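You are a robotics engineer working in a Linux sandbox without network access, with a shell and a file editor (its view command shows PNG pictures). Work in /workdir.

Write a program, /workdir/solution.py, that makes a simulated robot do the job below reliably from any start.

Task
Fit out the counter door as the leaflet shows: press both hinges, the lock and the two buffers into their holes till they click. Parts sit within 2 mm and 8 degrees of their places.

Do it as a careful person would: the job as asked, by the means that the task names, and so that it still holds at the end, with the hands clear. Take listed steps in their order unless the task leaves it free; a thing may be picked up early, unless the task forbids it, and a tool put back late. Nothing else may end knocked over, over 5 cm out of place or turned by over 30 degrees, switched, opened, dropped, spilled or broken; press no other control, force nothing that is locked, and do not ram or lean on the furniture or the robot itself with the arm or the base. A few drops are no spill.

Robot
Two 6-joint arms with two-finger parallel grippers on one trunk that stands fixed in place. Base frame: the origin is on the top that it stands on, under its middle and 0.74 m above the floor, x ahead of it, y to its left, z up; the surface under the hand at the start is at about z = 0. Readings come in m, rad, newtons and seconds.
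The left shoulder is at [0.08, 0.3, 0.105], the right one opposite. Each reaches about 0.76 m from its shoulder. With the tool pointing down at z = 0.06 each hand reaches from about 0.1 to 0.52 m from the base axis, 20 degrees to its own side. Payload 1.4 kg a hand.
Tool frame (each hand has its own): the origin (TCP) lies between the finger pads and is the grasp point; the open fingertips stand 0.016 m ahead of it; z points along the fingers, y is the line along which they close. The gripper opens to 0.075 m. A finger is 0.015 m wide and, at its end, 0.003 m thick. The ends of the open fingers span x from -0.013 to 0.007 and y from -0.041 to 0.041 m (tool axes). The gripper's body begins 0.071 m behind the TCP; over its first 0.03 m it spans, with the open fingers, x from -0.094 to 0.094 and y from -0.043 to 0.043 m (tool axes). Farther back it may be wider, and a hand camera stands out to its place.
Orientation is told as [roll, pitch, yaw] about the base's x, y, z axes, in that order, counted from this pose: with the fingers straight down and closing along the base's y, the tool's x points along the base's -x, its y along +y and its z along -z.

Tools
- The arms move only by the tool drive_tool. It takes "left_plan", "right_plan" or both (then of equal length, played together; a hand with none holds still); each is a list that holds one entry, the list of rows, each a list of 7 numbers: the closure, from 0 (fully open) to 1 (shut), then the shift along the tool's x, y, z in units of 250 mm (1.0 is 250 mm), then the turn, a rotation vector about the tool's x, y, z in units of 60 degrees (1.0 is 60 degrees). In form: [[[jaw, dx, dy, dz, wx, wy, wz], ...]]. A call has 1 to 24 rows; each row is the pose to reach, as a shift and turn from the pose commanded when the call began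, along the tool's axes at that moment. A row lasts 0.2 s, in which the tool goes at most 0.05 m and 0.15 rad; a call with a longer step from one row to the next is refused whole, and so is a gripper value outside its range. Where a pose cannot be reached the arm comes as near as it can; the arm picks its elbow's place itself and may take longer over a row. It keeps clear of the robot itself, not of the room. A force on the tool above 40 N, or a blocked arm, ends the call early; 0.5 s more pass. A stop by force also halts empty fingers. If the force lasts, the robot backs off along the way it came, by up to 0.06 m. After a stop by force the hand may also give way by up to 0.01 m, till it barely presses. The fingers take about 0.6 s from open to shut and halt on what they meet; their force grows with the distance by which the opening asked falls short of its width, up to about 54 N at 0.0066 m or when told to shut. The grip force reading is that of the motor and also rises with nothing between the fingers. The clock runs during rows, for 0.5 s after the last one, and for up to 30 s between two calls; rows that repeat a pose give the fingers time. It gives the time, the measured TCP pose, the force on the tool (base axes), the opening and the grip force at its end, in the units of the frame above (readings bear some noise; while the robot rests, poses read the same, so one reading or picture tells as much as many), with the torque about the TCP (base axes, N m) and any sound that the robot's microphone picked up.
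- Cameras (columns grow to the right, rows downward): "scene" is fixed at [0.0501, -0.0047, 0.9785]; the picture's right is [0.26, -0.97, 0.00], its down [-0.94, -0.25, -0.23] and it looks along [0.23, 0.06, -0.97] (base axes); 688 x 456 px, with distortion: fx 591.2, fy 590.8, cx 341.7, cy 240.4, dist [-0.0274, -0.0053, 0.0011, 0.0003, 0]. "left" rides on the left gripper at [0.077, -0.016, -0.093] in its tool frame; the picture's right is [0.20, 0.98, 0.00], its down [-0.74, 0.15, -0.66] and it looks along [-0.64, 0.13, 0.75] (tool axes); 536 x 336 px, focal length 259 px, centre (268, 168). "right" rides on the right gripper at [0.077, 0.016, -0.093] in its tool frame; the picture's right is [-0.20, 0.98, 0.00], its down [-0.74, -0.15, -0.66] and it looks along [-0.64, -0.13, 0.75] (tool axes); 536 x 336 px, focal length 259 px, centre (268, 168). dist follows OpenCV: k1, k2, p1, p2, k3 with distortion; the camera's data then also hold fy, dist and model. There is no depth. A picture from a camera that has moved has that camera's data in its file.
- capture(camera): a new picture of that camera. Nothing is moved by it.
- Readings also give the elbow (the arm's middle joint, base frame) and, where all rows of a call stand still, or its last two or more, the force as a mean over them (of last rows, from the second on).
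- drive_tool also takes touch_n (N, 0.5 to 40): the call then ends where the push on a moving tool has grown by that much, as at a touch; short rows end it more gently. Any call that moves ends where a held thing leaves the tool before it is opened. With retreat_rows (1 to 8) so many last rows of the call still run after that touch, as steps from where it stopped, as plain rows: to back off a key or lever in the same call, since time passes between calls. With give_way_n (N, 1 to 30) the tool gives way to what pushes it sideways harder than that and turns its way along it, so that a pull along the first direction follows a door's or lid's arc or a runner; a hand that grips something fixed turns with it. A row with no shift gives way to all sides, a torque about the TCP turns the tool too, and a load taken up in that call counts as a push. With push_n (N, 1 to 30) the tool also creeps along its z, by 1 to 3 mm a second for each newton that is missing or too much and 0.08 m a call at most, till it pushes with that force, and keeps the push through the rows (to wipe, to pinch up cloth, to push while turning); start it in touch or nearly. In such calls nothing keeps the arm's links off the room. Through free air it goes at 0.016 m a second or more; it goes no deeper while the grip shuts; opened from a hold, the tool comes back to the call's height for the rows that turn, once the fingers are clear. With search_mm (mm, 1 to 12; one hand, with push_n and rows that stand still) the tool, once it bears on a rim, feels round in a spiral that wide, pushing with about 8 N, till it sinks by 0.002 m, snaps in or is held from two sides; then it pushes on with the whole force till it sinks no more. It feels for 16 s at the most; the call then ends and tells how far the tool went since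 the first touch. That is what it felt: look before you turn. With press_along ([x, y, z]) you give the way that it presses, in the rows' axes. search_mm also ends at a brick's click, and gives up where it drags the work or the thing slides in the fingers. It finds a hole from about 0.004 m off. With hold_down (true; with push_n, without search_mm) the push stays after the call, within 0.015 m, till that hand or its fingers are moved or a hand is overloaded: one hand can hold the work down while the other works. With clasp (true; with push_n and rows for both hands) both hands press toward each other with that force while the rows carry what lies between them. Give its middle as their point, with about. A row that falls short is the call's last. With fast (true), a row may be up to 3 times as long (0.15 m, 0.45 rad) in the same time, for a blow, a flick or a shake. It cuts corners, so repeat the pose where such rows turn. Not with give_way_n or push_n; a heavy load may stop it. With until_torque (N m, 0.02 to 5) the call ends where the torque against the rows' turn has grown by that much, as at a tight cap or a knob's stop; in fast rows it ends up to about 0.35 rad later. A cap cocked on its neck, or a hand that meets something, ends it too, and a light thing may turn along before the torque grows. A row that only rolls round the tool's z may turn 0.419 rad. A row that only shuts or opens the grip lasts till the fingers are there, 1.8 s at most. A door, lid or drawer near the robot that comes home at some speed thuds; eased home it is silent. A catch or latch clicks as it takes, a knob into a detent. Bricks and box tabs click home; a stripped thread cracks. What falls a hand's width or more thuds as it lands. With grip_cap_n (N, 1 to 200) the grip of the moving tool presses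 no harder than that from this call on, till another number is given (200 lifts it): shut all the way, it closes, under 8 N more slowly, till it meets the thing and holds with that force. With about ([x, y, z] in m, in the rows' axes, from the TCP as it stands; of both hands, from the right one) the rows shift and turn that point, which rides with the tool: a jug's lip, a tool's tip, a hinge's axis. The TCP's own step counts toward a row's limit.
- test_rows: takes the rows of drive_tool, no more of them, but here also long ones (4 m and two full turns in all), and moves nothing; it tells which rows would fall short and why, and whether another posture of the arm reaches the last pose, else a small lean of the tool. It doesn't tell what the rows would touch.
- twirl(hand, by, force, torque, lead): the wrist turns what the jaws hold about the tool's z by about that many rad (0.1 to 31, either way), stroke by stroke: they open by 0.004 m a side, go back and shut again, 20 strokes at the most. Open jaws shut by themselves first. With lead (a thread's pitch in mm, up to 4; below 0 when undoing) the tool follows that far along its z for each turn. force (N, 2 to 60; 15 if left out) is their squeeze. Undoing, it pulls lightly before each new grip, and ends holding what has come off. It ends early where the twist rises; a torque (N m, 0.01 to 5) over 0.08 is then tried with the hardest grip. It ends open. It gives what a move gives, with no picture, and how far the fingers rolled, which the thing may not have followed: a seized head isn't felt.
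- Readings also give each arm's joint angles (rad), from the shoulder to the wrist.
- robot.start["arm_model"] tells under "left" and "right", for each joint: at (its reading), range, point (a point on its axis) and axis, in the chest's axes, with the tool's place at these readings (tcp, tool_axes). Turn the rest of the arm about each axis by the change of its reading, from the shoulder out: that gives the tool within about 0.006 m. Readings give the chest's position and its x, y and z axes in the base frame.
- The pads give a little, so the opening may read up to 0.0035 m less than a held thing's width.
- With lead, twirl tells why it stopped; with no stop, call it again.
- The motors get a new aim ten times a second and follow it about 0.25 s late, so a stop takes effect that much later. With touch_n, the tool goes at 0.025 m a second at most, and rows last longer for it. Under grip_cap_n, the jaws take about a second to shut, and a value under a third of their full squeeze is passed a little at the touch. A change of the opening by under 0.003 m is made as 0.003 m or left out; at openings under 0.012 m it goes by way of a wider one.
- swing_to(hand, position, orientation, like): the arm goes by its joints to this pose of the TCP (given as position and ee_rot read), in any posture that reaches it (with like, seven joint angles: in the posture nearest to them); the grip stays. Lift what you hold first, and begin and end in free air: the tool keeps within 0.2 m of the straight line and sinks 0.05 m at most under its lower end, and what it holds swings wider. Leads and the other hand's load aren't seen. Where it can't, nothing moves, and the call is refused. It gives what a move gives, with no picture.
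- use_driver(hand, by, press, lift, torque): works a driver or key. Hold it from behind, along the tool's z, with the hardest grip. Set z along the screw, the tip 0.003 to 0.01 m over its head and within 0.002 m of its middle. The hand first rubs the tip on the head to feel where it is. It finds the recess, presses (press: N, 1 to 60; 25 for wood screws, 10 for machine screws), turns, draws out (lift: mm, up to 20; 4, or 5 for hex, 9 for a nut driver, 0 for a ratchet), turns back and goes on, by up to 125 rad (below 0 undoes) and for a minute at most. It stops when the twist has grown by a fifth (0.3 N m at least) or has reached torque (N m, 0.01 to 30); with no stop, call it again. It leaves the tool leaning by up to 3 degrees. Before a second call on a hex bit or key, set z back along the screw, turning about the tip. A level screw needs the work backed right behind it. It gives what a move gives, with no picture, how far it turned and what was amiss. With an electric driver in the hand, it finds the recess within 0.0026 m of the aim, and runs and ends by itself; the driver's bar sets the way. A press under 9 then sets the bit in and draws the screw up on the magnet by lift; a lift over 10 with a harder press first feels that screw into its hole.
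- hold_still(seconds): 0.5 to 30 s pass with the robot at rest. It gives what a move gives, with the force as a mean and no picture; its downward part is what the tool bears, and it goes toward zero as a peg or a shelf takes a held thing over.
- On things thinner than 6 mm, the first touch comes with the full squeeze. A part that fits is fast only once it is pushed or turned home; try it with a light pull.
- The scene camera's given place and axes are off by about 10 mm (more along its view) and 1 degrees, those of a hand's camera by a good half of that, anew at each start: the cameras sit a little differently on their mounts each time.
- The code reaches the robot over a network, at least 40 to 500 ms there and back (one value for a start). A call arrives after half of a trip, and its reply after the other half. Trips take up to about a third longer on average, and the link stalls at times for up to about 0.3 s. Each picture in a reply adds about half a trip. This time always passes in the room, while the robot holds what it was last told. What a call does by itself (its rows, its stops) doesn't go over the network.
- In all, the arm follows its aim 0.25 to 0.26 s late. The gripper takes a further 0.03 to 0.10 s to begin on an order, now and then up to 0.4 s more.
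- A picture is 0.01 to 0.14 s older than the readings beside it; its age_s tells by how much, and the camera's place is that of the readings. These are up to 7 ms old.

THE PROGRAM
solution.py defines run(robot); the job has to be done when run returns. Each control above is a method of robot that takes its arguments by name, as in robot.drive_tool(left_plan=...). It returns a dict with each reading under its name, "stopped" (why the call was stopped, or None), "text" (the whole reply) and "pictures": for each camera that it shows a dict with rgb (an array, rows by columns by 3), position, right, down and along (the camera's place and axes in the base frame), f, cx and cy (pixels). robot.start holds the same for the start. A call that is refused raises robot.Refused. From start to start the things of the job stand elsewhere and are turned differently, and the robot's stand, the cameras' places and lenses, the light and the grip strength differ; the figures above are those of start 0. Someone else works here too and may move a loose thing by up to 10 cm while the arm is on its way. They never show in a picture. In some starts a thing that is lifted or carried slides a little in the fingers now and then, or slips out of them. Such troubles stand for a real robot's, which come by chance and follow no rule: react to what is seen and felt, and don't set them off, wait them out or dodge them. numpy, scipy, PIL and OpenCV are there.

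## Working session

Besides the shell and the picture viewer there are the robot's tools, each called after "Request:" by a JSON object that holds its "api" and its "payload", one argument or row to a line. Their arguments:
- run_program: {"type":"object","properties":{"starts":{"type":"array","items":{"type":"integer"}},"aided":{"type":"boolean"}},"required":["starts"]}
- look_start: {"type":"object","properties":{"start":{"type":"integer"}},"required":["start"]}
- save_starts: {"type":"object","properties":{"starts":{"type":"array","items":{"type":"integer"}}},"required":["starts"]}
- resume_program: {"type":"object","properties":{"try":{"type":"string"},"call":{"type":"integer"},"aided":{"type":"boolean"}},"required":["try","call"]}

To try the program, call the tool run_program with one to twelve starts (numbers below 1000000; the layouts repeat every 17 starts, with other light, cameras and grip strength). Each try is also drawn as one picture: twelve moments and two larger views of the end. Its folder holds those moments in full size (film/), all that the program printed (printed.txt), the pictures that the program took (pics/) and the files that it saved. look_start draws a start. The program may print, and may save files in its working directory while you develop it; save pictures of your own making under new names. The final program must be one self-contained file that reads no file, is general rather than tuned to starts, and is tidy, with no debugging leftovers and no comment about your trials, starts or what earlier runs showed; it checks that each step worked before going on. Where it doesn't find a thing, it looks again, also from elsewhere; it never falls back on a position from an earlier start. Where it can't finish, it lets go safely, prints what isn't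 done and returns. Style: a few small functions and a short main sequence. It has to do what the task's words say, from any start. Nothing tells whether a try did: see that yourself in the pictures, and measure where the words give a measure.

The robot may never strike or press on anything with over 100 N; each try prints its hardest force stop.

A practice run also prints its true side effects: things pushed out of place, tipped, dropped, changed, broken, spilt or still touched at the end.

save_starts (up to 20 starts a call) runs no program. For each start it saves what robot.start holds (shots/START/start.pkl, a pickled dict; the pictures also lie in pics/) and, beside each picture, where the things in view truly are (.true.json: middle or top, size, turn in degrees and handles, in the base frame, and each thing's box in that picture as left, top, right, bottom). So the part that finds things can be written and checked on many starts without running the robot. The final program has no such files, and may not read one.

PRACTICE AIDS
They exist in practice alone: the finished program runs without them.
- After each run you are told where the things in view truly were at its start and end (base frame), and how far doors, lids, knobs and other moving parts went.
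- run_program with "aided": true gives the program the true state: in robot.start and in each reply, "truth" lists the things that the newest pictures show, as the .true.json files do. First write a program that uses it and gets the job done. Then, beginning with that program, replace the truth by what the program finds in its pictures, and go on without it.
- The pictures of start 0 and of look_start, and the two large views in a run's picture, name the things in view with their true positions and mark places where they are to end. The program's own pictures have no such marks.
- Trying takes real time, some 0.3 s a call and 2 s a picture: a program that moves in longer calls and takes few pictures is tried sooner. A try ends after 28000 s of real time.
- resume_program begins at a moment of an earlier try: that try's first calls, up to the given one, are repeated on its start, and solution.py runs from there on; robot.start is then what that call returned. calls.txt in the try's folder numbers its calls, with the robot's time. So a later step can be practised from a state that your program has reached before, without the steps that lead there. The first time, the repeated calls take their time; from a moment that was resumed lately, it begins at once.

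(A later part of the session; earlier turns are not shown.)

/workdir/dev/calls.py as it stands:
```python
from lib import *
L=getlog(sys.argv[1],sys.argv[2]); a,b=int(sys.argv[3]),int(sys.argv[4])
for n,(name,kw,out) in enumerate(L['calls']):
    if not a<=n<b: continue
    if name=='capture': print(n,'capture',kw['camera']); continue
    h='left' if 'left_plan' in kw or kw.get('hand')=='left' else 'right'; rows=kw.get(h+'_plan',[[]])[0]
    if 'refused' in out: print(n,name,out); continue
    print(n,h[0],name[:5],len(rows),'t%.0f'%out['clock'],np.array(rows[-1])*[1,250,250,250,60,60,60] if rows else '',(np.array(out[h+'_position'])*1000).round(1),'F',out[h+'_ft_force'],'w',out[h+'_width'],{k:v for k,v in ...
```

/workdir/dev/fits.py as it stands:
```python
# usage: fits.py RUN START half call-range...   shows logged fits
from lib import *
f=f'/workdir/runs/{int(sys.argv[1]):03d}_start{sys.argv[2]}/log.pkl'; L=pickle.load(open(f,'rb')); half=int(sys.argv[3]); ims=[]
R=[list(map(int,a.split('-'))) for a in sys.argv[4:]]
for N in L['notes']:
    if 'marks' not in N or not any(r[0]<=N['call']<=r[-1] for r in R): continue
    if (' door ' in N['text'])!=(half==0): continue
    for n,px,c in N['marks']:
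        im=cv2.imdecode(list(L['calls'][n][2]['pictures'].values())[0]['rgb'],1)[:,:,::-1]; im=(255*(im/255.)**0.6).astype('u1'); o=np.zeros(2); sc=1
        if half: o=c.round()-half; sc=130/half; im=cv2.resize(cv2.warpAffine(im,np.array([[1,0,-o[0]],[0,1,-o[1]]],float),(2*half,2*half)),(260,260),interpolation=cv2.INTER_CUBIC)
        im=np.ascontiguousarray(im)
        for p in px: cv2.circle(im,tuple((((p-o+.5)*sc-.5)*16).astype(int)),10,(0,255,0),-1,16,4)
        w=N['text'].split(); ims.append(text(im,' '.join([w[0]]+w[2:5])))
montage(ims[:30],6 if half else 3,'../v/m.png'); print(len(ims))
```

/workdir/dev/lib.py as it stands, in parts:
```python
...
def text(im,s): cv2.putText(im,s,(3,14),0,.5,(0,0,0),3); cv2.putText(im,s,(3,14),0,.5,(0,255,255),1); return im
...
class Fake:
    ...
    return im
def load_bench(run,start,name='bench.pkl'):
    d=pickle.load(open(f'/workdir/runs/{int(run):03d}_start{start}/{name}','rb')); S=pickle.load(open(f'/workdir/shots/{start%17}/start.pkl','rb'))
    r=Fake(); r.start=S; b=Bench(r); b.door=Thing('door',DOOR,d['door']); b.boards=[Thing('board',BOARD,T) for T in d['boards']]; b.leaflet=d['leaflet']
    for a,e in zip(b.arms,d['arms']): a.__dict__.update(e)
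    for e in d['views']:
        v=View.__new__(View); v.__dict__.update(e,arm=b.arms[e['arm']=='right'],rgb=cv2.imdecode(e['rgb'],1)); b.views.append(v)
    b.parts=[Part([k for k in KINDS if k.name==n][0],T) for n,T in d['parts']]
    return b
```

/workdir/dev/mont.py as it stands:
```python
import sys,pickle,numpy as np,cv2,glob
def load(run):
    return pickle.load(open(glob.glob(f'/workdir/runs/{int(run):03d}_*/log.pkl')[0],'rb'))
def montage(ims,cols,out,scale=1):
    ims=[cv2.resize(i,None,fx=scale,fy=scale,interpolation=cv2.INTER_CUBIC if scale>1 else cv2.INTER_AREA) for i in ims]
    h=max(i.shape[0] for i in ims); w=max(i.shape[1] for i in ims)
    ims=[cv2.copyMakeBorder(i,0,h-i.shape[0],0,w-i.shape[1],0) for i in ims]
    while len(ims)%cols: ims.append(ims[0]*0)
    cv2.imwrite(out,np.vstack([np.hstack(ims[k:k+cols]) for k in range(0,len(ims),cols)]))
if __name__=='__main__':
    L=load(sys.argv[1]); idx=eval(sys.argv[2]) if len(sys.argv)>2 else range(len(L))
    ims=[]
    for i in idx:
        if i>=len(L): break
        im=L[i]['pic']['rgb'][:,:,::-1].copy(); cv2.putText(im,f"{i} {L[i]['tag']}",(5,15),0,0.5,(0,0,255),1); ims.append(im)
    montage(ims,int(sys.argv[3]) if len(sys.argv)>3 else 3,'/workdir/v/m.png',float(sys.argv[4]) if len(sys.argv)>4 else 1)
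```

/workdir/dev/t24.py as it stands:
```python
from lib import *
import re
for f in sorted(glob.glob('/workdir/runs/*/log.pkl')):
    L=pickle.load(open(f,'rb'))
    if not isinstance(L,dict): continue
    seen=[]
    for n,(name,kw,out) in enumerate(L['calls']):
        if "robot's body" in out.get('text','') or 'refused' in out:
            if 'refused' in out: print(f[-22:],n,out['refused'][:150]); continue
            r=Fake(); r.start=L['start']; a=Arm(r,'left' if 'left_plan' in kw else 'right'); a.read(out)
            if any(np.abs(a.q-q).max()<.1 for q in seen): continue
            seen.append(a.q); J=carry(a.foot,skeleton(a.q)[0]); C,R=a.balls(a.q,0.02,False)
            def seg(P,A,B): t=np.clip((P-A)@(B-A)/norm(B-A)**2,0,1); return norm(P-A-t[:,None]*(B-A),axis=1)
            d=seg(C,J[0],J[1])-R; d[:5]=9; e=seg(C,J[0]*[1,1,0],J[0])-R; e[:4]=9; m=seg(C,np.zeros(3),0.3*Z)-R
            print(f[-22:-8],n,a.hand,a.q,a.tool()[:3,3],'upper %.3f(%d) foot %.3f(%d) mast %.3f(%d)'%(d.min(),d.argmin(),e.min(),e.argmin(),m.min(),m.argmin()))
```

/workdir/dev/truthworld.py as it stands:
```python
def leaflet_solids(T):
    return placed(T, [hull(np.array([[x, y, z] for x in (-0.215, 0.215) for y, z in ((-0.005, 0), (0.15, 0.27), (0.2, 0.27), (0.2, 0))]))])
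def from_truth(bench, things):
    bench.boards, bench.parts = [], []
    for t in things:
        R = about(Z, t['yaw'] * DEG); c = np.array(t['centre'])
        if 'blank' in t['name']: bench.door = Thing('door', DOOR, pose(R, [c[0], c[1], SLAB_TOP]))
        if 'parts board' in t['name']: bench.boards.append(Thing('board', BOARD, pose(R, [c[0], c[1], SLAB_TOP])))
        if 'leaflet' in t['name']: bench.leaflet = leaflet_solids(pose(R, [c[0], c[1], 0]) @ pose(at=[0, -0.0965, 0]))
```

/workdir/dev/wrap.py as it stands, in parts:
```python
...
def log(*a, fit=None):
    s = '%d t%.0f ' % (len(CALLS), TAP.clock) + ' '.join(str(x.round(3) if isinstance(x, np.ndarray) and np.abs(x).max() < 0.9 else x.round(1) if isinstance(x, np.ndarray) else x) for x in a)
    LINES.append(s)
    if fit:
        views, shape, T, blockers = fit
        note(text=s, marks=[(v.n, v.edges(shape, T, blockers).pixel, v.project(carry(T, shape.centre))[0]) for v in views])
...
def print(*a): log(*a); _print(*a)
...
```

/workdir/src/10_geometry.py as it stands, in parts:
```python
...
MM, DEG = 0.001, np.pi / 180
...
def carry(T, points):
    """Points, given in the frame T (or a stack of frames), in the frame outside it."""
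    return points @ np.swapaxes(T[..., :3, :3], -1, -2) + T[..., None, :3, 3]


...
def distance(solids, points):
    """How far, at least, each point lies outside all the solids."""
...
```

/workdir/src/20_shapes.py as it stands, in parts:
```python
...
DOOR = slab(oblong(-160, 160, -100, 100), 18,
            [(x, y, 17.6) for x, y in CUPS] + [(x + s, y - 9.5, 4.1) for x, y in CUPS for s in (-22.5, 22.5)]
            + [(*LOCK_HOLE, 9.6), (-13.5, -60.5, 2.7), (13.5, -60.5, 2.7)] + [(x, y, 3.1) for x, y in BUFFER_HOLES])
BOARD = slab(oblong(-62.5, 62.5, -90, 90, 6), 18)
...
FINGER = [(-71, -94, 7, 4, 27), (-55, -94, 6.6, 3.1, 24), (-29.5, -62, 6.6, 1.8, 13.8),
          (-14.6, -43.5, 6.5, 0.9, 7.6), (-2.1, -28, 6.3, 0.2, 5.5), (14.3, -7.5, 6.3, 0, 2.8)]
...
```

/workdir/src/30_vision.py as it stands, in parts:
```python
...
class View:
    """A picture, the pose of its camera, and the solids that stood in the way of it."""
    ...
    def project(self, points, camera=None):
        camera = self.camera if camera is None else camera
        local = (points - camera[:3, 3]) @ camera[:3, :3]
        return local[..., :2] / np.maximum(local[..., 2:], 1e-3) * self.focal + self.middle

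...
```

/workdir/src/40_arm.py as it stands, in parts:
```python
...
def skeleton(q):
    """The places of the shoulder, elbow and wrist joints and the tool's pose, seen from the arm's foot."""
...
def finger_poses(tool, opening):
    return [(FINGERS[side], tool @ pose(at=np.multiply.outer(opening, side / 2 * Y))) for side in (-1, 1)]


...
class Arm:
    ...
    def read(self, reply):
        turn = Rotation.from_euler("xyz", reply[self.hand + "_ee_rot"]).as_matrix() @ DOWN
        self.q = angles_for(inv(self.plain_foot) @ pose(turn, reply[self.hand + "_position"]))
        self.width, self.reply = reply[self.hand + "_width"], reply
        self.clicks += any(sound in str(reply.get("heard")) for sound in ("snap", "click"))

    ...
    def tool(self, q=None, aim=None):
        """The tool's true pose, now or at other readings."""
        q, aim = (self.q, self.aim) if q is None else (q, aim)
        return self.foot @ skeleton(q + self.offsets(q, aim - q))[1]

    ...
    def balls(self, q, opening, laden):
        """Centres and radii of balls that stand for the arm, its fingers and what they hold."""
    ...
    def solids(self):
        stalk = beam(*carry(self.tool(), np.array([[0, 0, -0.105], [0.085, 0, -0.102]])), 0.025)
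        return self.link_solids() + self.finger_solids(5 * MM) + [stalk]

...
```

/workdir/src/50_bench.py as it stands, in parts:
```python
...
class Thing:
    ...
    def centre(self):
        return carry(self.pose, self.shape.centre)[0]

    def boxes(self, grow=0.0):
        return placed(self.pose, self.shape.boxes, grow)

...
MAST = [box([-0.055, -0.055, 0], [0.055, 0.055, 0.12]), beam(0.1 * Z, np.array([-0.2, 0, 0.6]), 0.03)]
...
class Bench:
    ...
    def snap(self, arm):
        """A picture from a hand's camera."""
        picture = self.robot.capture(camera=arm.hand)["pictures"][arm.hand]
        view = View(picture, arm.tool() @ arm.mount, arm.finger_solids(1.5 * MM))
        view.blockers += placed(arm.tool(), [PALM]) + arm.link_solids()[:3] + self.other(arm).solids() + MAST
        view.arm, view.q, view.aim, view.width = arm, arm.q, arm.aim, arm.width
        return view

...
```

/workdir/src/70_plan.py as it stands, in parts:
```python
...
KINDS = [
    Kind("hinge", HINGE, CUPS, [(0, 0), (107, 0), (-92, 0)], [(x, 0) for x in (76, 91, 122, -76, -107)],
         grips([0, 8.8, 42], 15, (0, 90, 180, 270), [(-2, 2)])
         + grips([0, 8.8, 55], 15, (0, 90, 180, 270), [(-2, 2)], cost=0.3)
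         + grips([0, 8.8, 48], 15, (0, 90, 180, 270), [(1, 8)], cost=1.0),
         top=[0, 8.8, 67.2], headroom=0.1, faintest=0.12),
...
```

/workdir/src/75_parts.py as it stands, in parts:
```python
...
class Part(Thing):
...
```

```bash
cd /workdir/dev; python calls.py 17 0 907 918 | cut -c1-200; echo; python calls.py 17 0 942 951 | cut -c1-200; echo; python calls.py 17 0 1034 1045 | cut -c1-200; echo; python calls.py 17 0 1136 1146 | cut -c1-200; sed -n '270,275p;283,287p;317,321p;352,356p' ../runs/017_start0/log.txt | cut -c1-160
```

```text
907 r drive 23 t2446 [ 0.6  -4.83 -1.53 -2.23  0.38  0.75 -0.03] [186.6  -9.6  42.7] F [1.0, 0.3, -0.2] w 0.0301  
908 r drive 4 t2447 [ 1. -0.  0.  0. -0.  0.  0.] [186.2  -9.4  42.6] F [1.4, -0.2, 0.5] w 0.0139  
909 r swing 0 t2448  [186.4  -9.5  42.6] F [-0.4, -0.2, -0.7] w 0.0139 {'like': [0.798, 0.038, 0.0, 2.306, 0.468, 0.616, -1.154]} 
910 r drive 11 t2451 [  1.   -33.    -4.48 -24.65   1.08  -0.22  -1.48] [187.4 -11.2  74.2] F [0.7, 1.1, -2.5] w 0.0139  
911 capture right
912 r drive 14 t2456 [ 1.   12.51 13.34 17.15 25.71 -0.48 19.52] [178.6  -9.6  62.8] F [1.4, 1.3, 0.6] w 0.0139  
913 capture right
914 r drive 8 t2458 [ 1.   22.52 -6.99 10.6   0.84  0.68  1.15] [182.   -8.6  45.2] F [0.1, -0.6, 1.7] w 0.0139 {'touch_n': 5} 
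915 r drive 4 t2460 [ 0.68  0.   -0.    0.   -0.   -0.    0.  ] [181.6  -9.4  43.6] F [-0.6, 0.2, 1.7] w 0.0239  
916 r drive 11 t2463 [  0.68 -43.37   2.46 -22.86  -1.18  -1.56  -2.27] [181.4  -9.6  78.8] F [-0.5, 0.8, -3.0] w 0.0239  
917 r drive 21 t2468 [   0.68 -106.43  -52.84 -496.26  102.18   -9.98   47.87] [ 251.4 -373.2  435.4] F [1.2, 0.6, -3.1] w 0.0239  

942 capture right
943 r drive 10 t2544 [ 0.6  23.88 -6.49 12.56  0.84 -0.08  0.5 ] [182.3  -7.8  43.6] F [0.1, 0.6, 0.5] w 0.0298 {'touch_n': 8} 
944 r drive 23 t2549 [ 0.6  -5.35 -0.7  -1.06  0.59  0.06  0.39] [181.2  -8.3  43.4] F [0.8, 0.4, -0.6] w 0.0298  
945 r drive 4 t2551 [ 1. -0. -0.  0. -0.  0. -0.] [181.   -8.2  43.4] F [0.1, -0.8, 0.4] w 0.0139  
946 r swing 0 t2552  [180.9  -8.1  43.5] F [-0.2, 0.8, 1.2] w 0.0139 {'like': [0.96, -0.264, 0.0, 2.663, -0.138, 1.059, -0.34]} 
947 r drive 11 t2554 [  1.   -34.64   0.21 -20.98   0.22  -0.61  -0.37] [179.9  -9.8  72.6] F [0.4, 0.3, -2.8] w 0.0139  
948 capture right
949 r drive 24 t2561 [   1.     81.83   45.36  -73.83  -29.29   53.52 -114.29] [ 137.9 -104.6   64.1] F [1.3, 0.0, 1.2] w 0.0  ['stopped in row 24 (right hand): the held thing left the tool; the comma
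950 r swing 0 t2562  [ 138.4 -104.5   64.4] F [-0.5, 0.0, 0.4] w 0.0 {'like': [1.747, -0.482, 0.0, 2.588, 0.883, 2.021, -1.777]} 

1034 r drive 22 t2792 [   0.6   422.08  308.23  -73.66 -103.1    11.27  -48.95] [176.6  -7.1  68.8] F [0.4, 0.3, 1.7] w 0.0298  
1035 capture right
1036 r drive 10 t2795 [ 0.6  22.65 -7.97 12.53  1.01  0.11  0.63] [180.   -6.3  45.2] F [-0.8, -0.7, 1.1] w 0.0298 {'touch_n': 8} 
1037 r drive 23 t2800 [ 0.6  -5.34 -0.68 -0.94  0.56  0.06  0.37] [178.3  -7.5  43.4] F [0.2, -0.2, -0.2] w 0.0298  
1038 r drive 23 t2806 [ 0.6   0.43 -0.35  0.27 -0.03  0.03  0.04] [179.5  -8.   42.5] F [0.0, 0.7, -0.4] w 0.0298  
1039 r drive 4 t2807 [ 1.  0.  0.  0.  0. -0.  0.] [179.5  -8.   42.4] F [-0.3, -0.2, -0.9] w 0.0139  
1040 r swing 0 t2808  [179.6  -8.   42.4] F [-0.6, -0.4, -0.5] w 0.0139 {'like': [0.962, -0.265, 0.0, 2.676, -0.154, 1.054, -0.346]} 
1041 r drive 11 t2811 [  1.   -33.96  -3.31 -21.84   0.75  -0.61  -0.  ] [181.   -9.5  71.7] F [-1.6, -0.9, -2.7] w 0.0139  
1042 capture right
1043 r drive 24 t2818 [   1.     65.46   42.35  -72.93  -22.75   54.27 -115.83] [ 176.7 -116.6   99.5] F [1.3, 0.5, 1.5] w 0.0  ['stopped in row 18 (right hand): the held thing left the tool; the comm
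1044 r swing 0 t2818  [ 177.3 -117.    99.9] F [0.0, -0.1, 0.2] w 0.0 {'like': [1.433, -0.815, 0.0, 2.627, 0.764, 1.864, -1.555]} 

1136 r drive 10 t3060 [ 0.6  22.49 -6.4  16.66  1.84  0.97  1.65] [244.1  21.4  45.9] F [1.2, -0.7, 1.0] w 0.0298 {'touch_n': 8} 
1137 r drive 23 t3066 [ 0.6  -7.98 -1.54 -5.26 -0.29 -1.02 -0.82] [242.4  19.5  42.8] F [1.3, 0.2, 0.4] w 0.0298  
1138 r drive 23 t3071 [ 0.6  -0.39 -0.08  0.38 -0.04 -0.04 -0.04] [242.6  20.4  42.5] F [0.9, -0.4, -0.1] w 0.0298  
1139 r drive 4 t3073 [ 1.  0.  0.  0. -0. -0. -0.] [242.2  20.6  42.6] F [-0.3, -0.2, -0.7] w 0.0139  
1140 r swing 0 t3074  [242.4  20.4  42.5] F [0.6, 0.9, 0.3] w 0.0139 {'like': [0.888, 0.038, 0.0, 2.278, 0.154, 1.075, -0.492]} 
1141 r drive 11 t3076 [  1.   -30.98  -3.52 -29.89   0.88  -0.78  -0.03] [243.6  18.3  72.2] F [-0.5, 0.0, -1.9] w 0.0139  
1142 capture right
1143 r drive 24 t3083 [   1.    102.77   21.95 -144.81   14.08   84.09 -100.6 ] [ 227.3 -155.6  117.2] F [0.7, 2.5, 0.4] w 0.0139  
1144 r drive 11 t3084 [  1.   -88.07 -45.44 -55.37  19.93 -20.34 -12.42] [ 186.5 -126.6   86.9] F [-0.5, 0.8, 0.6] w 0.0  ['heard: thud', 'stopped in row 3 (right hand): the held thing left the tool; 
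1145 r swing 0 t3085  [ 186.5 -127.1   86.4] F [0.4, -0.1, -0.2] w 0.0 {'like': [1.773, -0.346, 0.0, 2.681, 0.82, 2.487, -1.513]} 
903 t2429 pick buffer right cost 7.9 tilts -54 35 0.0158 0.0298
906 t2437   see part 0.84 [ 1.9  0.5 -0.4]
909 t2447   gripped [-0.3  0.   0.  -1.2  0.5  0.9] 0.0139
912 t2451   in hand 0.55 [ 0.  -0.2  0.   1.2 -0.  -1.2] 0.0139
912 t2451   lay [ 0.182 -0.001  0.026] tilt 90
914 t2456   in hand 0.78 [ 0.1  0.1 -0.  -0.7 -0.3  1.3] 0.0139
939 t2526 pick buffer right cost 7.9 tilts -54 35 0.0158 0.0298
943 t2541   see part 0.86 [ 1.1 -0.5 -1.2]
946 t2551   gripped [-0.  -0.2 -0.  -1.1  0.2 -0.7] 0.0139
949 t2554   in hand 0.48 [-0.   6.  -0.  -3.   0.   1.8] 0.0139
950 t2561     ! stopped in row 24 (right hand): the held thing left the tool; the commanded pose is now the measured one 
1031 t2775 pick buffer right cost 9.9 tilts -55 35 0.0158 0.0298
1036 t2792   see part 0.85 [ 2.7  0.6 -0.2]
1040 t2807   gripped [ 0.139  0.035  0.059  0.043 -0.361 -0.554] 0.0139
1043 t2811   in hand 0.70 [ 0.   2.8 -0.   0.  -0.1 -0.7] 0.0139
1044 t2818     ! stopped in row 18 (right hand): the held thing left the tool; the commanded pose is now the measured one 
1131 t3040 pick buffer right cost 10.5 tilts -44 45 0.0158 0.0298
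1136 t3057   see part 0.87 [ 1.7 -0.2 -0.3]
1140 t3073   gripped [ 0.041  0.002 -0.079  0.344  0.46   0.035] 0.0139
1143 t3076   in hand 0.47 [ 0.1  0.2  0.  -2.4 -0.2  2.4] 0.0139
1145 t3084     ! stopped in row 3 (right hand): the held thing left the tool; the commanded pose is now the measured one thud
```

```bash
cd /workdir/dev; python t24.py | cut -c1-190; grep -n "Trying\|Stopped\|  !" ../runs/017_start0/log.txt | cut -c1-150 | awk '{$1="";$2=""; print}' | sort | uniq -c | sort -rn | head -20; tail -12 ../runs/017_start0/log.txt | cut -c1-200; sed -n '364,412p' ../runs/017_start0/log.txt | cut -c1-170 | grep -v door | head -24
```

```text
uns/014_start0 6 right [ 2.07 -0.16  1.14  1.51  0.36  1.9 ] [-0.07 -0.02  0.36] upper 0.208(5) foot 0.338(9) mast 0.076(32)
uns/014_start0 10 right [ 1.97 -0.23  1.32  1.47  0.33  1.44] [-0.04 -0.04  0.32] upper 0.209(5) foot 0.305(15) mast 0.041(74)
uns/014_start0 13 right [ 2.1  -0.21  1.31  1.51  0.47  1.83] [-0.05 -0.03  0.32] upper 0.208(5) foot 0.313(12) mast 0.051(74)
uns/014_start0 20 right [ 2.19 -0.67  2.21  0.65  0.88  1.47] [-0.02 -0.02  0.25] upper 0.199(5) foot 0.219(15) mast 0.012(74)
uns/014_start0 93 right [-1.51 -0.54  2.58  0.98  0.45 -0.57] [-0.03 -0.42  0.06] upper 0.058(23) foot 0.065(17) mast 0.153(0)
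uns/014_start0/log.pkl 96 row 12 steps farther than a row can; nothing moved
uns/017_start0 1186 right [ 1.27 -0.77  2.71  0.47  0.2   0.31] [ 0.14 -0.1   0.05] upper 0.048(21) foot 0.039(21) mast 0.129(14)
uns/017_start0 1229 right [ 1.3  -0.89  2.74  0.47  0.23  0.32] [ 0.14 -0.1   0.06] upper 0.046(21) foot 0.037(21) mast 0.131(11)
      4   Trying again: no free way for the right arm
      3   Trying again: the fingers met something by the buffer
      2   Trying again: the buffer slipped
      2   ! stopped in row 9 (right hand): the force on the tool changed by as much as was asked; the commanded pose now lies on the row's li
      1   Trying again: the buffer did not find its hole
      1   Trying again: stopped in row 3 (right hand): the held thing left the tool; the commanded pose is now the measured one
      1   Trying again: stopped in row 24 (right hand): the held thing left the tool; the commanded pose is now the measured one
      1   Trying again: stopped in row 24 (right hand): the arm was blocked (forearm on something outside); the commanded pose is now the measure
      1   Trying again: stopped in row 18 (right hand): the held thing left the tool; the commanded pose is now the measured one
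      1   ! thud
      1   ! stopped in row 9 (right hand): the held thing left the tool; the commanded pose is now the measured one
      1   ! stopped in row 7 (right hand): the force on the tool changed by as much as was asked; the commanded pose now lies on the row's li
      1   ! stopped in row 3 (right hand): the held thing left the tool; the commanded pose is now the measured one thud
      1   ! stopped in row 24 (right hand): the held thing left the tool; the commanded pose is now the measured one
      1   ! stopped in row 24 (right hand): the arm was blocked (forearm on something outside); the commanded pose is now the measured one
      1   ! stopped in row 18 (right hand): the held thing left the tool; the commanded pose is now the measured one
1407 t3760 plan buffer
1407 t3760 pick buffer right cost 10.9 tilts -50 39 0.0158 0.0298
1410 t3771   see part 0.87 [ 0.386 -0.554 -0.13 ]
1413 t3781   gripped [ 0.132 -0.048 -0.142 -0.686 -0.008 -0.435] 0.0139
1416 t3785   in hand 0.69 [ 0.   5.6 -0.  -0.1 -0.  -1. ] 0.0139
1416 t3785   lay [ 0.182 -0.001  0.026] tilt 90
1418 t3788   in hand 0.58 [ 0.   3.  -0.  -1.1 -0.1  1.5] 0.0139
1429 t3816   inspect buffer [0.18  0.003 0.026] tilt 89 0.83 [ 0.7  0.8  0.8 65.1 51.9 56.5]
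1431 t3827 Not done: 2 of 2 hinge(s)
1431 t3827 Not done: 1 of 1 lock(s)
1431 t3827 Not done: 2 of 2 buffer(s)
1431 t3827 cpu 492 s, pictures 369
1170 t3149 pick buffer right cost 6.9 tilts 16 -45 0.0158 0.0298
1174 t3162   see part 0.72 [-0.128  0.082  0.009]
1177 t3172   gripped [-0.031 -0.082  0.09  -0.336  0.643  0.141] 0.0139
1180 t3176   in hand 0.56 [-0.  -2.9  0.   2.6  0.  -2.7] 0.0139
1182 t3181   in hand 0.58 [-0.004  0.054  0.003 -0.218 -0.021  0.231] 0.0139
1182 t3181   fit [ 0.3 -0.5  0.1  3.1 -0.8 27.8]
1186 t3198   in hand 0.69 [ 0.081  0.19  -0.056  0.099 -0.229 -0.13 ] 0.0146
1186 t3198   fit [ 0.4  0.1  0.  -0.6  1.1 14.9]
1194 t3207   light [ 0.5 -0.4  0.1  1.9  0.4 13.8] F[0.1, 0.1, 1.1] 
1196 t3220   search [ 0.5 -0.3  0.2  2.   1.1 12.3] F[-0.1, 0.2, 1.0] 
1197 t3220   in hand 0.71 [ 0.037  0.016 -0.023 -0.122 -0.103  0.189] 0.0146
1197 t3220   fit [ 0.5 -0.2  0.3  2.1  1.  12.2]
1199 t3222   in hand 0.72 [ 0.02  -0.069 -0.01  -0.142 -0.056  0.226] 0.0146
1199 t3222   fit [ 0.7 -0.1  0.3  1.5  2.8 17.7]
1202 t3233   in hand 0.65 [ 0.   2.9 -0.   3.4 -0.   4. ] 0.0146
1202 t3233   fit [ 2.9  0.  -0.1  0.3 -0.4 10.3]
1210 t3242   light [ 0.4 -0.7  0.6  4.6  0.5 14.9] F[-1.2, 0.0, 0.7] 
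1212 t3255   search [ 0.5 -0.7  0.4  3.7  1.1 13.5] F[0.0, 0.2, 0.4] 
1213 t3255   in hand 0.76 [ 0.1 -3.3 -0.1  0.1 -0.1  0.9] 0.0146
1213 t3255   fit [-2.6 -0.5  0.2  3.1 -0.8 12.8]
1215 t3258   in hand 0.77 [ 0.051 -0.291 -0.037 -0.026 -0.028  0.125] 0.0146
1215 t3258   fit [-2.4 -0.3  0.2  2.4  0.9 18.3]
1219 t3274   in hand 0.77 [ 0.046 -0.283 -0.034 -0.015 -0.018  0.097] 0.0146
1219 t3274   fit [-0.1  0.1  0.2  1.   0.6 14.5]
```

```bash
cd /workdir/dev; sed -n '395,470p' ../runs/017_start0/log.txt | cut -c1-170 | grep -v " door \|peak" | head -64
```

```text
1219 t3274   fit [-0.1  0.1  0.2  1.   0.6 14.5]
1224 t3292   light [-0.5 -0.1 -0.3 -0.  -1.1  8.8] F[0.5, -0.2, 1.0] 
1226 t3311   search [-1.6 -0.1 -0.5  0.5 -4.5  7.6] F[-0.9, 1.6, 0.9] the right tool went since the first touch: [0.0021, 0.0031, -0.0005]
1227 t3311   in hand 0.46 [ 0.1  3.3 -0.1 -0.2 -0.2  0.1] 0.0146
1227 t3311   fit [ 1.6  0.1 -0.4  0.7 -3.7  7.6]
1229 t3314   in hand 0.58 [ 0.1  6.1 -0.1 -1.5 -0.1  0.7] 0.0146
1229 t3314   fit [ 8.   0.3 -0.3  0.2 -1.9 14.6]
1236 t3319   in hand 0.69 [ 0.1  6.4 -0.1 -2.2 -0.   1.6] 0.0146
1236 t3319   fit [ 8.5 -0.6  0.3  1.1 -3.  25.8]
1244 t3327   light [ 6.6 -1.2  0.6  2.2 -3.1 28.9] F[1.8, -0.6, 2.2] 
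1246 t3340   search [ 6.9 -1.1  0.7  1.8 -1.5 25.2] F[0.3, -0.4, 0.7] 
1247 t3340   in hand 0.77 [-0.1  5.7  0.  -0.2  0.3 -0.2] 0.0146
1247 t3340   fit [12.6 -1.1  0.9  2.   0.3 25.3]
1248 t3342 Trying again: the buffer did not find its hole
1259 t3366   inspect buffer [ 0.161 -0.099  0.027] tilt 90 0.84 [ 0.8  0.8  0.7 64.2 55.3 52.5]
1259 t3366 plan buffer
1259 t3366 pick buffer left cost 18.8 tilts 0 90 0.0158 0.0298
1264 t3386   see part 0.62 [-2.3 -0.1  1.4]
1265 t3390 Trying again: the fingers met something by the buffer
1275 t3416   inspect buffer [ 0.16  -0.1    0.027] tilt 89 0.83 [ 0.8  0.8  0.7 53.5 60.9 54.4]
1275 t3416 plan buffer
1275 t3416 pick buffer right cost 18.4 tilts -1 -90 0.0158 0.0298
1278 t3427   see part 0.81 [0.474 0.436 0.648]
1281 t3437   gripped [-0.059 -0.062  0.106 -0.512 -0.658 -0.831] 0.0146
1284 t3441   in hand 0.70 [ 0.1  6.  -0.  -1.  -0.2 -0.2] 0.0146
1284 t3441   lay [ 0.18  -0.001  0.026] tilt 90
1286 t3445   in hand 0.72 [ 0.039 -0.096  0.019  0.009 -0.111  0.013] 0.0146
1295 t3465   inspect buffer [0.187 0.001 0.027] tilt 89 0.87 [ 0.8  0.8  0.8 51.6 52.9 59.4]
1295 t3465 plan buffer
1295 t3465 pick buffer right cost 9.7 tilts -44 45 0.0158 0.0298
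1298 t3474   see part 0.83 [-0.1  1.1 -0.9]
1301 t3484   gripped [ 0.2  0.2 -0.1  0.6 -0.8 -1.2] 0.0139
1303 t3487     ! stopped in row 9 (right hand): the held thing left the tool; the commanded pose is now the measured one 
1305 t3488   in hand 0.28 [-0.   6.   0.  -1.9  0.   3.2] 0.0
1305 t3488   in hand 0.25 [ 0.  12.2  0.  -2.7 -0.  11.1] 0.0
1305 t3488 Trying again: the buffer slipped
1316 t3518   inspect buffer [ 0.203 -0.008  0.023] tilt 1 0.8 [ 0.5  0.7  0.8 23.8 28.4 46.4]
1316 t3518 plan buffer
1316 t3518 pick buffer right cost 5.2 tilts -14 -15 0.0158 0.0298
1321 t3537   see part 0.69 [ 1.3 -0.4  0.7]
1324 t3546   gripped [ 0.1 -0.1 -0.   0.5  0.1 -0.9] 0.0133
1327 t3550   in hand 0.37 [ 0.  -6.1  0.   1.6 -0.   1. ] 0.0133
1327 t3550   in hand 0.51 [  0.  -39.3   0.   11.4   0.   -0.9] 0.0133
1327 t3550   lay [0.247 0.025 0.026] tilt 90
1328 t3557     ! stopped in row 24 (right hand): the arm was blocked (forearm on something outside); the commanded pose is now the measured one 
1329 t3558 Trying again: stopped in row 24 (right hand): the arm was blocked (forearm on something outside); the commanded pose is now the measured one
1332 t3568     !  thud
1340 t3588   inspect buffer [0.299 0.102 0.026] tilt 90 0.13 [ 0.3  0.1  0.  13.1 15.5 53.2]
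1359 t3638   inspect buffer [ 0.288 -0.134  0.008] tilt 91 0.83 [ 0.8  0.8  0.7 55.2 64.5 57. ]
1359 t3638 plan buffer
1359 t3638 pick buffer right cost 21.0 tilts 1 -90 0.022 0.036
1363 t3652   see part 0.82 [0.2 1.2 0.6]
1366 t3662   gripped [ 0.008 -0.034 -0.002  0.799 -0.155 -0.644] 0.0155
1369 t3666   in hand 0.69 [-0.   3.  -0.  -0.9  0.1  0.8] 0.0155
1369 t3666   lay [ 0.181 -0.001  0.026] tilt 90
1372 t3673   in hand 0.71 [-0.   2.9 -0.  -0.1  0.1 -0.8] 0.0155
1382 t3701   inspect buffer [ 0.183 -0.001  0.025] tilt 91 0.78 [ 0.4  0.8  0.8 29.4 63.6 53.4]
1382 t3701 plan buffer
1382 t3701 pick buffer right cost 17.9 tilts -1 90 0.0158 0.0298
1388 t3720   see part 0.79 [1.9 2.2 2. ]
1391 t3730   gripped [-0.023  0.053  0.149  0.785 -0.528 -0.607] 0.0139
1394 t3733   in hand 0.59 [ 0.   2.9  0.   1.5 -0.  -0.9] 0.0139
1394 t3733   lay [ 0.182 -0.001  0.026] tilt 90
1396 t3737   in hand 0.57 [ 0.   5.9  0.  -0.3 -0.1 -1.3] 0.0139
```

```bash
cd /workdir/dev; cat > crop.py <<'E'
# usage: crop.py RUN START x y half n...
from lib import *
L=pickle.load(open(f'/workdir/runs/{int(sys.argv[1]):03d}_start{sys.argv[2]}/log.pkl','rb')); x,y,h=map(int,sys.argv[3:6]); ims=[]
for n in map(int,sys.argv[6:]):
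    while L['calls'][n][0]!='capture': n-=1
    im=cv2.imdecode(list(L['calls'][n][2]['pictures'].values())[0]['rgb'],1)[:,:,::-1]; im=(255*(im/255.)**0.55).astype('u1')
    ims.append(text(cv2.resize(np.ascontiguousarray(im[y-h:y+h,x-h:x+h]),(300,300),interpolation=cv2.INTER_CUBIC),str(n)))
montage(ims,5,'../v/m.png')
E
python crop.py 17 0 268 160 50 911 913 948 1042 1142 1180 1182 1186 1284 1394
```

```text
(no output)
```

View /workdir/v/m.png

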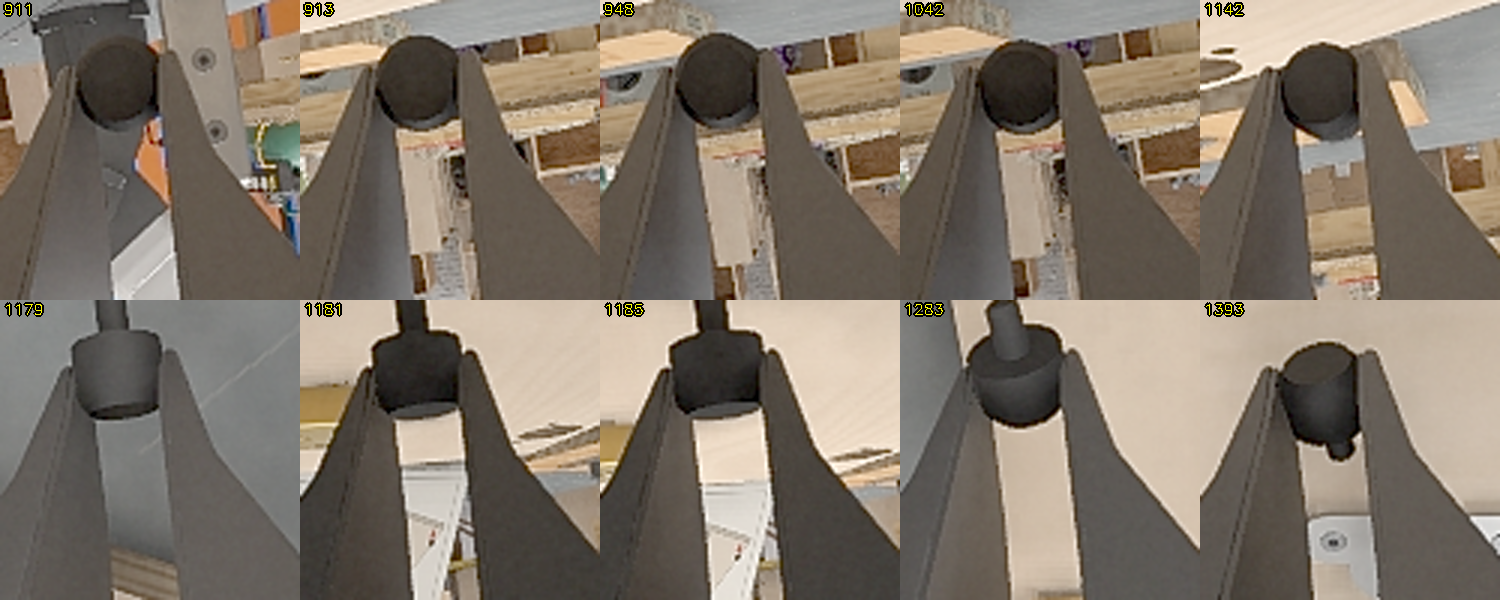

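```bash
cd /workdir/dev; python - <<'E'
import re
s=open('lib.py').read()
s=s[:s.index('def load_bench')]+'''def load_bench(run,start,n=None,pics=True):
    D=f'/workdir/runs/{int(run):03d}_start{start}'; L=pickle.load(open(D+'/log.pkl','rb'))
    ns=sorted(int(f.split('bench')[-1][:-4]) for f in glob.glob(D+'/bench*.pkl')); n=ns[0] if n is None else max(k for k in ns if k<=n)
    d=pickle.load(open(f'{D}/bench{n}.pkl','rb'))
    r=Fake(); r.start=L['start']; b=Bench(r); b.door=Thing('door',DOOR,d['door']); b.boards=[Thing('board',BOARD,T) for T in d['boards']]; b.leaflet=d['leaflet']; b.headroom=0.; b.L=L
    for a,e in zip(b.arms,d['arms']): a.__dict__.update(e)
    for e in d['views'] if pics else ():
        v=View.__new__(View); v.__dict__.update(e,arm=b.arms[e['arm']=='right'],rgb=cv2.imdecode(list(L['calls'][e['n']][2]['pictures'].values())[0]['rgb'],1)); b.views.append(v)
    b.parts=[Part([k for k in KINDS if k.name==p[0]][0],p[1]) for p in d['parts']]
    return b
def view_at(b,n):
    C=b.L['calls']
    while C[n][0]!='capture': n-=1
    arm=b.arms[C[n][1]['camera']=='right']; k=n
    while 'left_position' not in C[k][2]: k-=1
    arm.read(C[k][2]); arm.aim=arm.q; p=list(C[n][2]['pictures'].values())[0]; p=dict(p,rgb=cv2.imdecode(p['rgb'],1))
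    b.robot.capture=lambda camera:{'pictures':{camera:p}}
    v=b.snap(arm); v.n=n; return v
'''
open('lib.py','w').write(s)
E
cat > t26.py <<'E'
from lib import *
ims=[]
for run,st,ns in ((17,0,(911,913,1179,904,118,194)),(17,7,None)):
  b=load_bench(run,st,pics=False)
  if ns is None: ns=[N['call']-1 for N in b.L['notes'] if 'in hand' in N.get('text','') or 'see part' in N.get('text','')][:4]
  for n in ns:
    v=view_at(b,n); a=v.arm; im=np.ascontiguousarray((255*(v.rgb[:,:,::-1]/255.)**0.55).astype('u1')); h=50; o=np.array([268-h,160-h]); im=cv2.resize(im[o[1]:o[1]+2*h,o[0]:o[0]+2*h],None,fx=3,fy=3,interpolation=cv2.INTER_CUBIC)
    for side,(f,T) in zip((-1,1),finger_poses(a.tool(),a.width)):
        for x,y in ((1,3),(2,3),(2,4),(1,4)):
            P=v.project(carry(T,np.array([[r[x],side*r[y],r[0]] for r in FINGER])*MM)); cv2.polylines(im,[((P-o+.5)*3-.5).astype('i4')],False,(0,255,0) if x==2 else (0,0,255),1,16)
    ims.append(text(im,'%d %d %s'%(st,n,a.hand)))
  print([a.errors[19:]*[.6,.6,.6,4,4,7] for a in b.arms])
montage(ims,5,'../v/m.png')
E
python t26.py
```

```text
[array([-0.25, -0.15, -0.07, -1.15,  4.4 ,  6.54]), array([-0.33,  0.03, -0.33,  4.04,  2.78, -2.52])]
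[array([ 0.05,  0.36, -0.07,  4.42,  3.49,  4.46]), array([-0.23, -0.43, -0.05, -1.8 ,  7.57,  8.31])]
```

View /workdir/v/m.png

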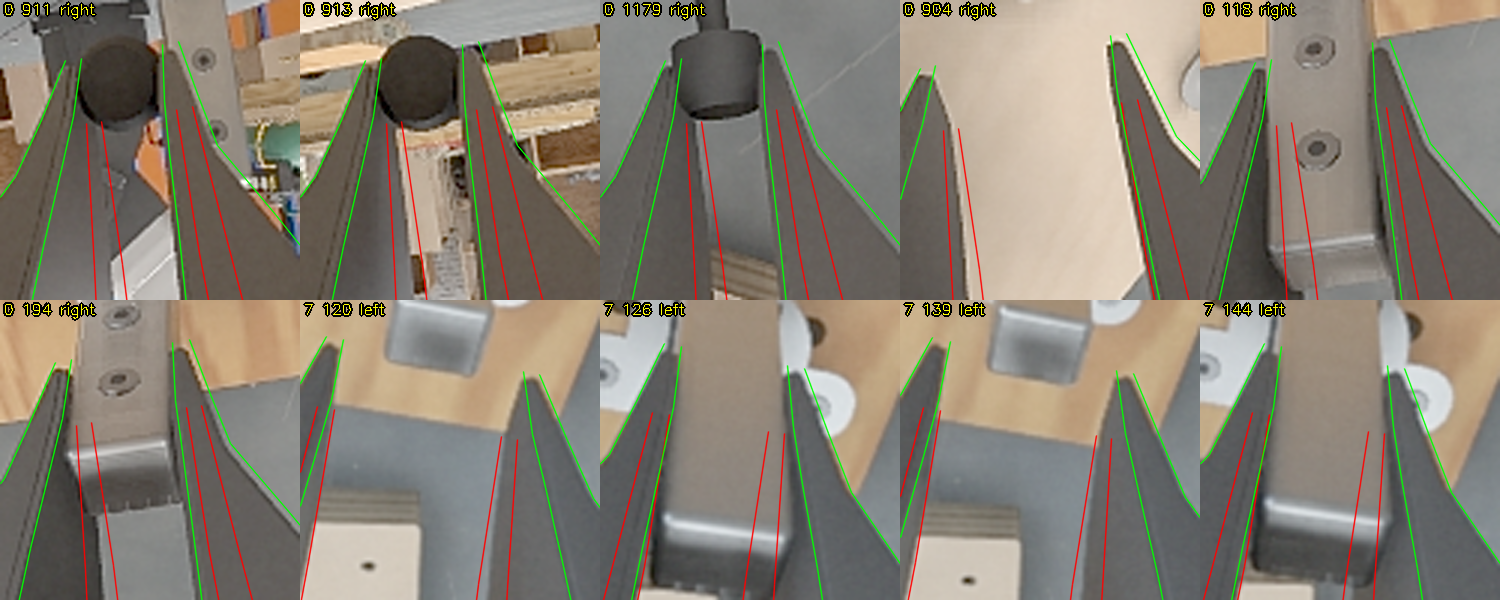

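```bash
cd /workdir/dev; cat > t27.py <<'E'
from lib import *
b=load_bench(17,0,1328,pics=False); L=b.L
for n in (1325,1327,1328):
    for a in b.arms:
        a.read(L['calls'][n][2]); a.aim=a.q
    a=b.arms[1]; print(n,L['calls'][n][0],a.q,a.tool()[:3,3],a.tool()[:3,2],a.reply['right_ft_force']); print(carry(a.foot,skeleton(a.q+a.zeros)[0]).round(3).tolist())
    C,R=a.balls(a.q,0.015,False)
    for name,S in (('leaf',b.leaflet),('mast',MAST),('other',b.arms[0].solids()),('parts',[s for p in b.parts for s in p.boxes()])):
        d=distance(S,C)-R; print('   ',name,d.min().round(3),d.argmin())
print(L['calls'][1327][2]['text'][-400:])
print([(p.name,p.centre.round(3)) for p in b.parts])
E
python t27.py; ls ../runs/017_start0 | head -50 | tr '\n' ' '; ls ../runs/017_start0/film
```

```text
1325 drive_tool [ 1.11  0.15  1.85  0.91 -0.15 -0.44] [ 0.2  -0.01  0.07] [-0.    0.24 -0.97] [0.5, 0.0, -2.1]
[[0.069, -0.279, 0.101], [0.082, -0.243, 0.362], [0.194, -0.021, 0.317], [0.203, -0.007, 0.245]]
    leaf 0.23 37
    mast 0.095 11
    other 0.194 25
    parts 0.021 37
1327 drive_tool [ 0.63  0.92  2.   -1.57 -1.35  1.91] [0.29 0.08 0.06] [-0.38  0.92  0.03] [0.6, 0.1, 1.5]
[[0.076, -0.285, 0.101], [0.244, -0.162, 0.264], [0.34, -0.097, 0.04], [0.398, -0.055, 0.056]]
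    leaf 0.027 6
    mast 0.148 0
    other 0.171 78
    parts -0.004 21
1328 swing_to [ 0.63  0.91  2.   -1.57 -1.35  1.91] [0.29 0.08 0.06] [-0.38  0.92  0.03] [-1.9, -1.3, 1.5]
[[0.076, -0.285, 0.101], [0.243, -0.162, 0.265], [0.34, -0.097, 0.041], [0.398, -0.054, 0.058]]
    leaf 0.028 6
    mast 0.147 0
    other 0.171 78
    parts -0.003 21
a turn about the tool's z of: [0.0, -1.92]
the right forearm leant on something, up to 37 N
chest position: [-0.0, -0.0001, 0.105]
chest axes: [[1.0, -0.0001, 0.0001], [0.0001, 1.0, 0.0], [-0.0001, 0.0, 1.0]]
hardest press of base, trunk or arm so far: 36 N
stops so far: 1
stopped in row 24 (right hand): the arm was blocked (forearm on something outside); the commanded pose is now the measured one
[('buffer', array([ 0.22, -0.25,  0.01])), ('hinge', array([ 0.36, -0.26,  0.05])), ('hinge', array([0.13, 0.06, 0.05])), ('lock', array([ 0.28, -0.05,  0.02])), ('buffer', array([ 0.2 , -0.01,  0.02]))]
bench1007.pkl bench1031.pkl bench1069.pkl bench109.pkl bench1092.pkl bench1117.pkl bench1131.pkl bench1170.pkl bench1259.pkl bench1275.pkl bench128.pkl bench1295.pkl bench1316.pkl bench1359.pkl bench1382.pkl bench1407.pkl bench147.pkl bench165.pkl bench186.pkl bench601.pkl bench878.pkl bench903.pkl bench925.pkl bench939.pkl bench960.pkl bench984.pkl calls.txt film film.png log.pkl log.txt pics printed.txt solution.py 00_0s.png
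01_83s.png
02_204s.png
03_320s.png
04_630s.png
05_961s.png
06_1317s.png
07_1804s.png
08_2460s.png
09_2882s.png
10_3366s.png
11_3827s.png
```

```bash
cd /workdir/dev; grep -v peak ../runs/017_start7/log.txt | cut -c1-150 | head -42; python fits.py 17 7 75 70-175; python - <<'E'
import pickle
L=pickle.load(open('/workdir/runs/017_start0/log.pkl','rb'))
print([l for l in L['calls'][1186][2]['text'].split('\n') if not l.startswith(('left','right','chest'))])
E
```

```text
84 t232   inspect hinge [0.36  0.223 0.046] tilt 1 0.63 [  0.6   0.6   0.6 155.4 173.8 223.3]
91 t254   inspect hinge [0.361 0.223 0.045] tilt 0 0.61 [  0.6   0.7   0.6 188.8 146.1 203.2]
99 t282   inspect lock [ 0.283 -0.277  0.017] tilt 1 0.55 [  0.5   0.5   0.5 157.3 135.8 159.5]
108 t312   inspect buffer [0.233 0.339 0.008] tilt 90 0.84 [ 0.7  0.8  0.8 57.1 53.5 52.4]
117 t339   inspect buffer [ 0.282 -0.335  0.02 ] tilt 2 0.78 [ 0.7  0.7  0.8 60.6 59.5 67.5]
117 t339 plan hinge
117 t339 pick hinge left cost 2.7 tilts -0 0 0.015 0.028999999999999998
121 t353   see part 0.65 [ 0.145  0.039 -0.011]
124 t363   gripped [ 0.057 -0.073  0.141  0.458  0.191  0.22 ] 0.0173
127 t367   in hand 0.59 [ 0.1 -2.5  0.1  1.1 -0.1  1.8] 0.0173
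127 t367 Trying again: no free way for the left arm
136 t389   inspect hinge [0.359 0.222 0.048] tilt 1 0.58 [  0.5   0.6   0.6 174.9 226.5 209.5]
136 t389 plan hinge
136 t389 pick hinge left cost 2.9 tilts 1 0 0.015 0.028999999999999998
140 t404   see part 0.66 [ 1.5  1.3 -1.3]
142 t409   gripped [-0.106 -0.139 -0.321  0.145  0.463 -0.864] 0.0173
145 t412   in hand 0.60 [-0.1 -2.1  0.1  0.7 -0.2  2. ] 0.0173
145 t412 Trying again: no free way for the left arm
154 t435   inspect hinge [0.361 0.222 0.047] tilt 1 0.64 [  0.5   0.6   0.7 201.7 229.8 158.4]
154 t435 plan hinge
154 t435 pick hinge left cost 2.7 tilts -1 0 0.015 0.028999999999999998
158 t450   see part 0.49 [ 1.1 -0.2  0. ]
160 t455   gripped [-0.019 -0.078 -0.237 -0.448  0.067 -0.77 ] 0.0173
163 t459   in hand 0.59 [ 0.4 -2.7  0.1  0.9 -0.2  2.4] 0.0173
166 t466   in hand 0.44 [-0.2  2.9 -0.2  1.1 -0.1  0.6] 0.0173
166 t466   in hand 0.49 [-0.4  1.  -0.1  0.9  0.   5.1] 0.0173
166 t466   door 0.83 135 [-0.9  0.6 -0.4]
166 t466   fit [ 0.7 -0.2  0.3 -0.1 -0.1 24.6]
170 t482   in hand 0.52 [-0.   2.6 -0.  -2.5  0.1 -0.3] 0.0173
170 t482   door 0.84 127 [-0.339 -0.278 -0.325]
170 t482   fit [ 2.7 -0.1 -0.1  1.2 -0.1 18. ]
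174 t494   light [-0.2  0.3  0.2 -1.5 -1.2 11.3] F[0.8, -1.0, 0.6] 
176 t513   search [-0.   0.4 -0.3 -2.  -0.6 11. ] F[0.3, 3.6, 9.5] the left tool went since the first touch: [0.0001, 0.0, 0.0]
178 t518   twist [-0.4  1.1 -1.9 -1.5 -1.1 11.1] F[0.3, 0.3, 11.4] 
179 t518   in hand 0.43 [-0.   2.5 -0.1 -2.   0.  -0. ] 0.0173
179 t518   in hand 0.42 [ 0.2  0.5 -0.1 -1.5  0.1  1.4] 0.0173
179 t518 Trying again: the hinge slipped
189 t540   inspect hinge [0.125 0.042 0.01 ] tilt 108 0.29 [  0.3   0.2   0.4 171.5 165.5 113. ]
204 t581   inspect hinge [0.118 0.039 0.017] tilt 90 0.49 [  0.5   0.4   0.5 254.5 205.3 210.5]
204 t581 plan hinge
204 t581 pick hinge left cost 3.1 tilts 1 0 0.015 0.028999999999999998
207 t599   see part 0.25 [-0.3  1.  -1.3]
30
['clock: 3199.3']
```

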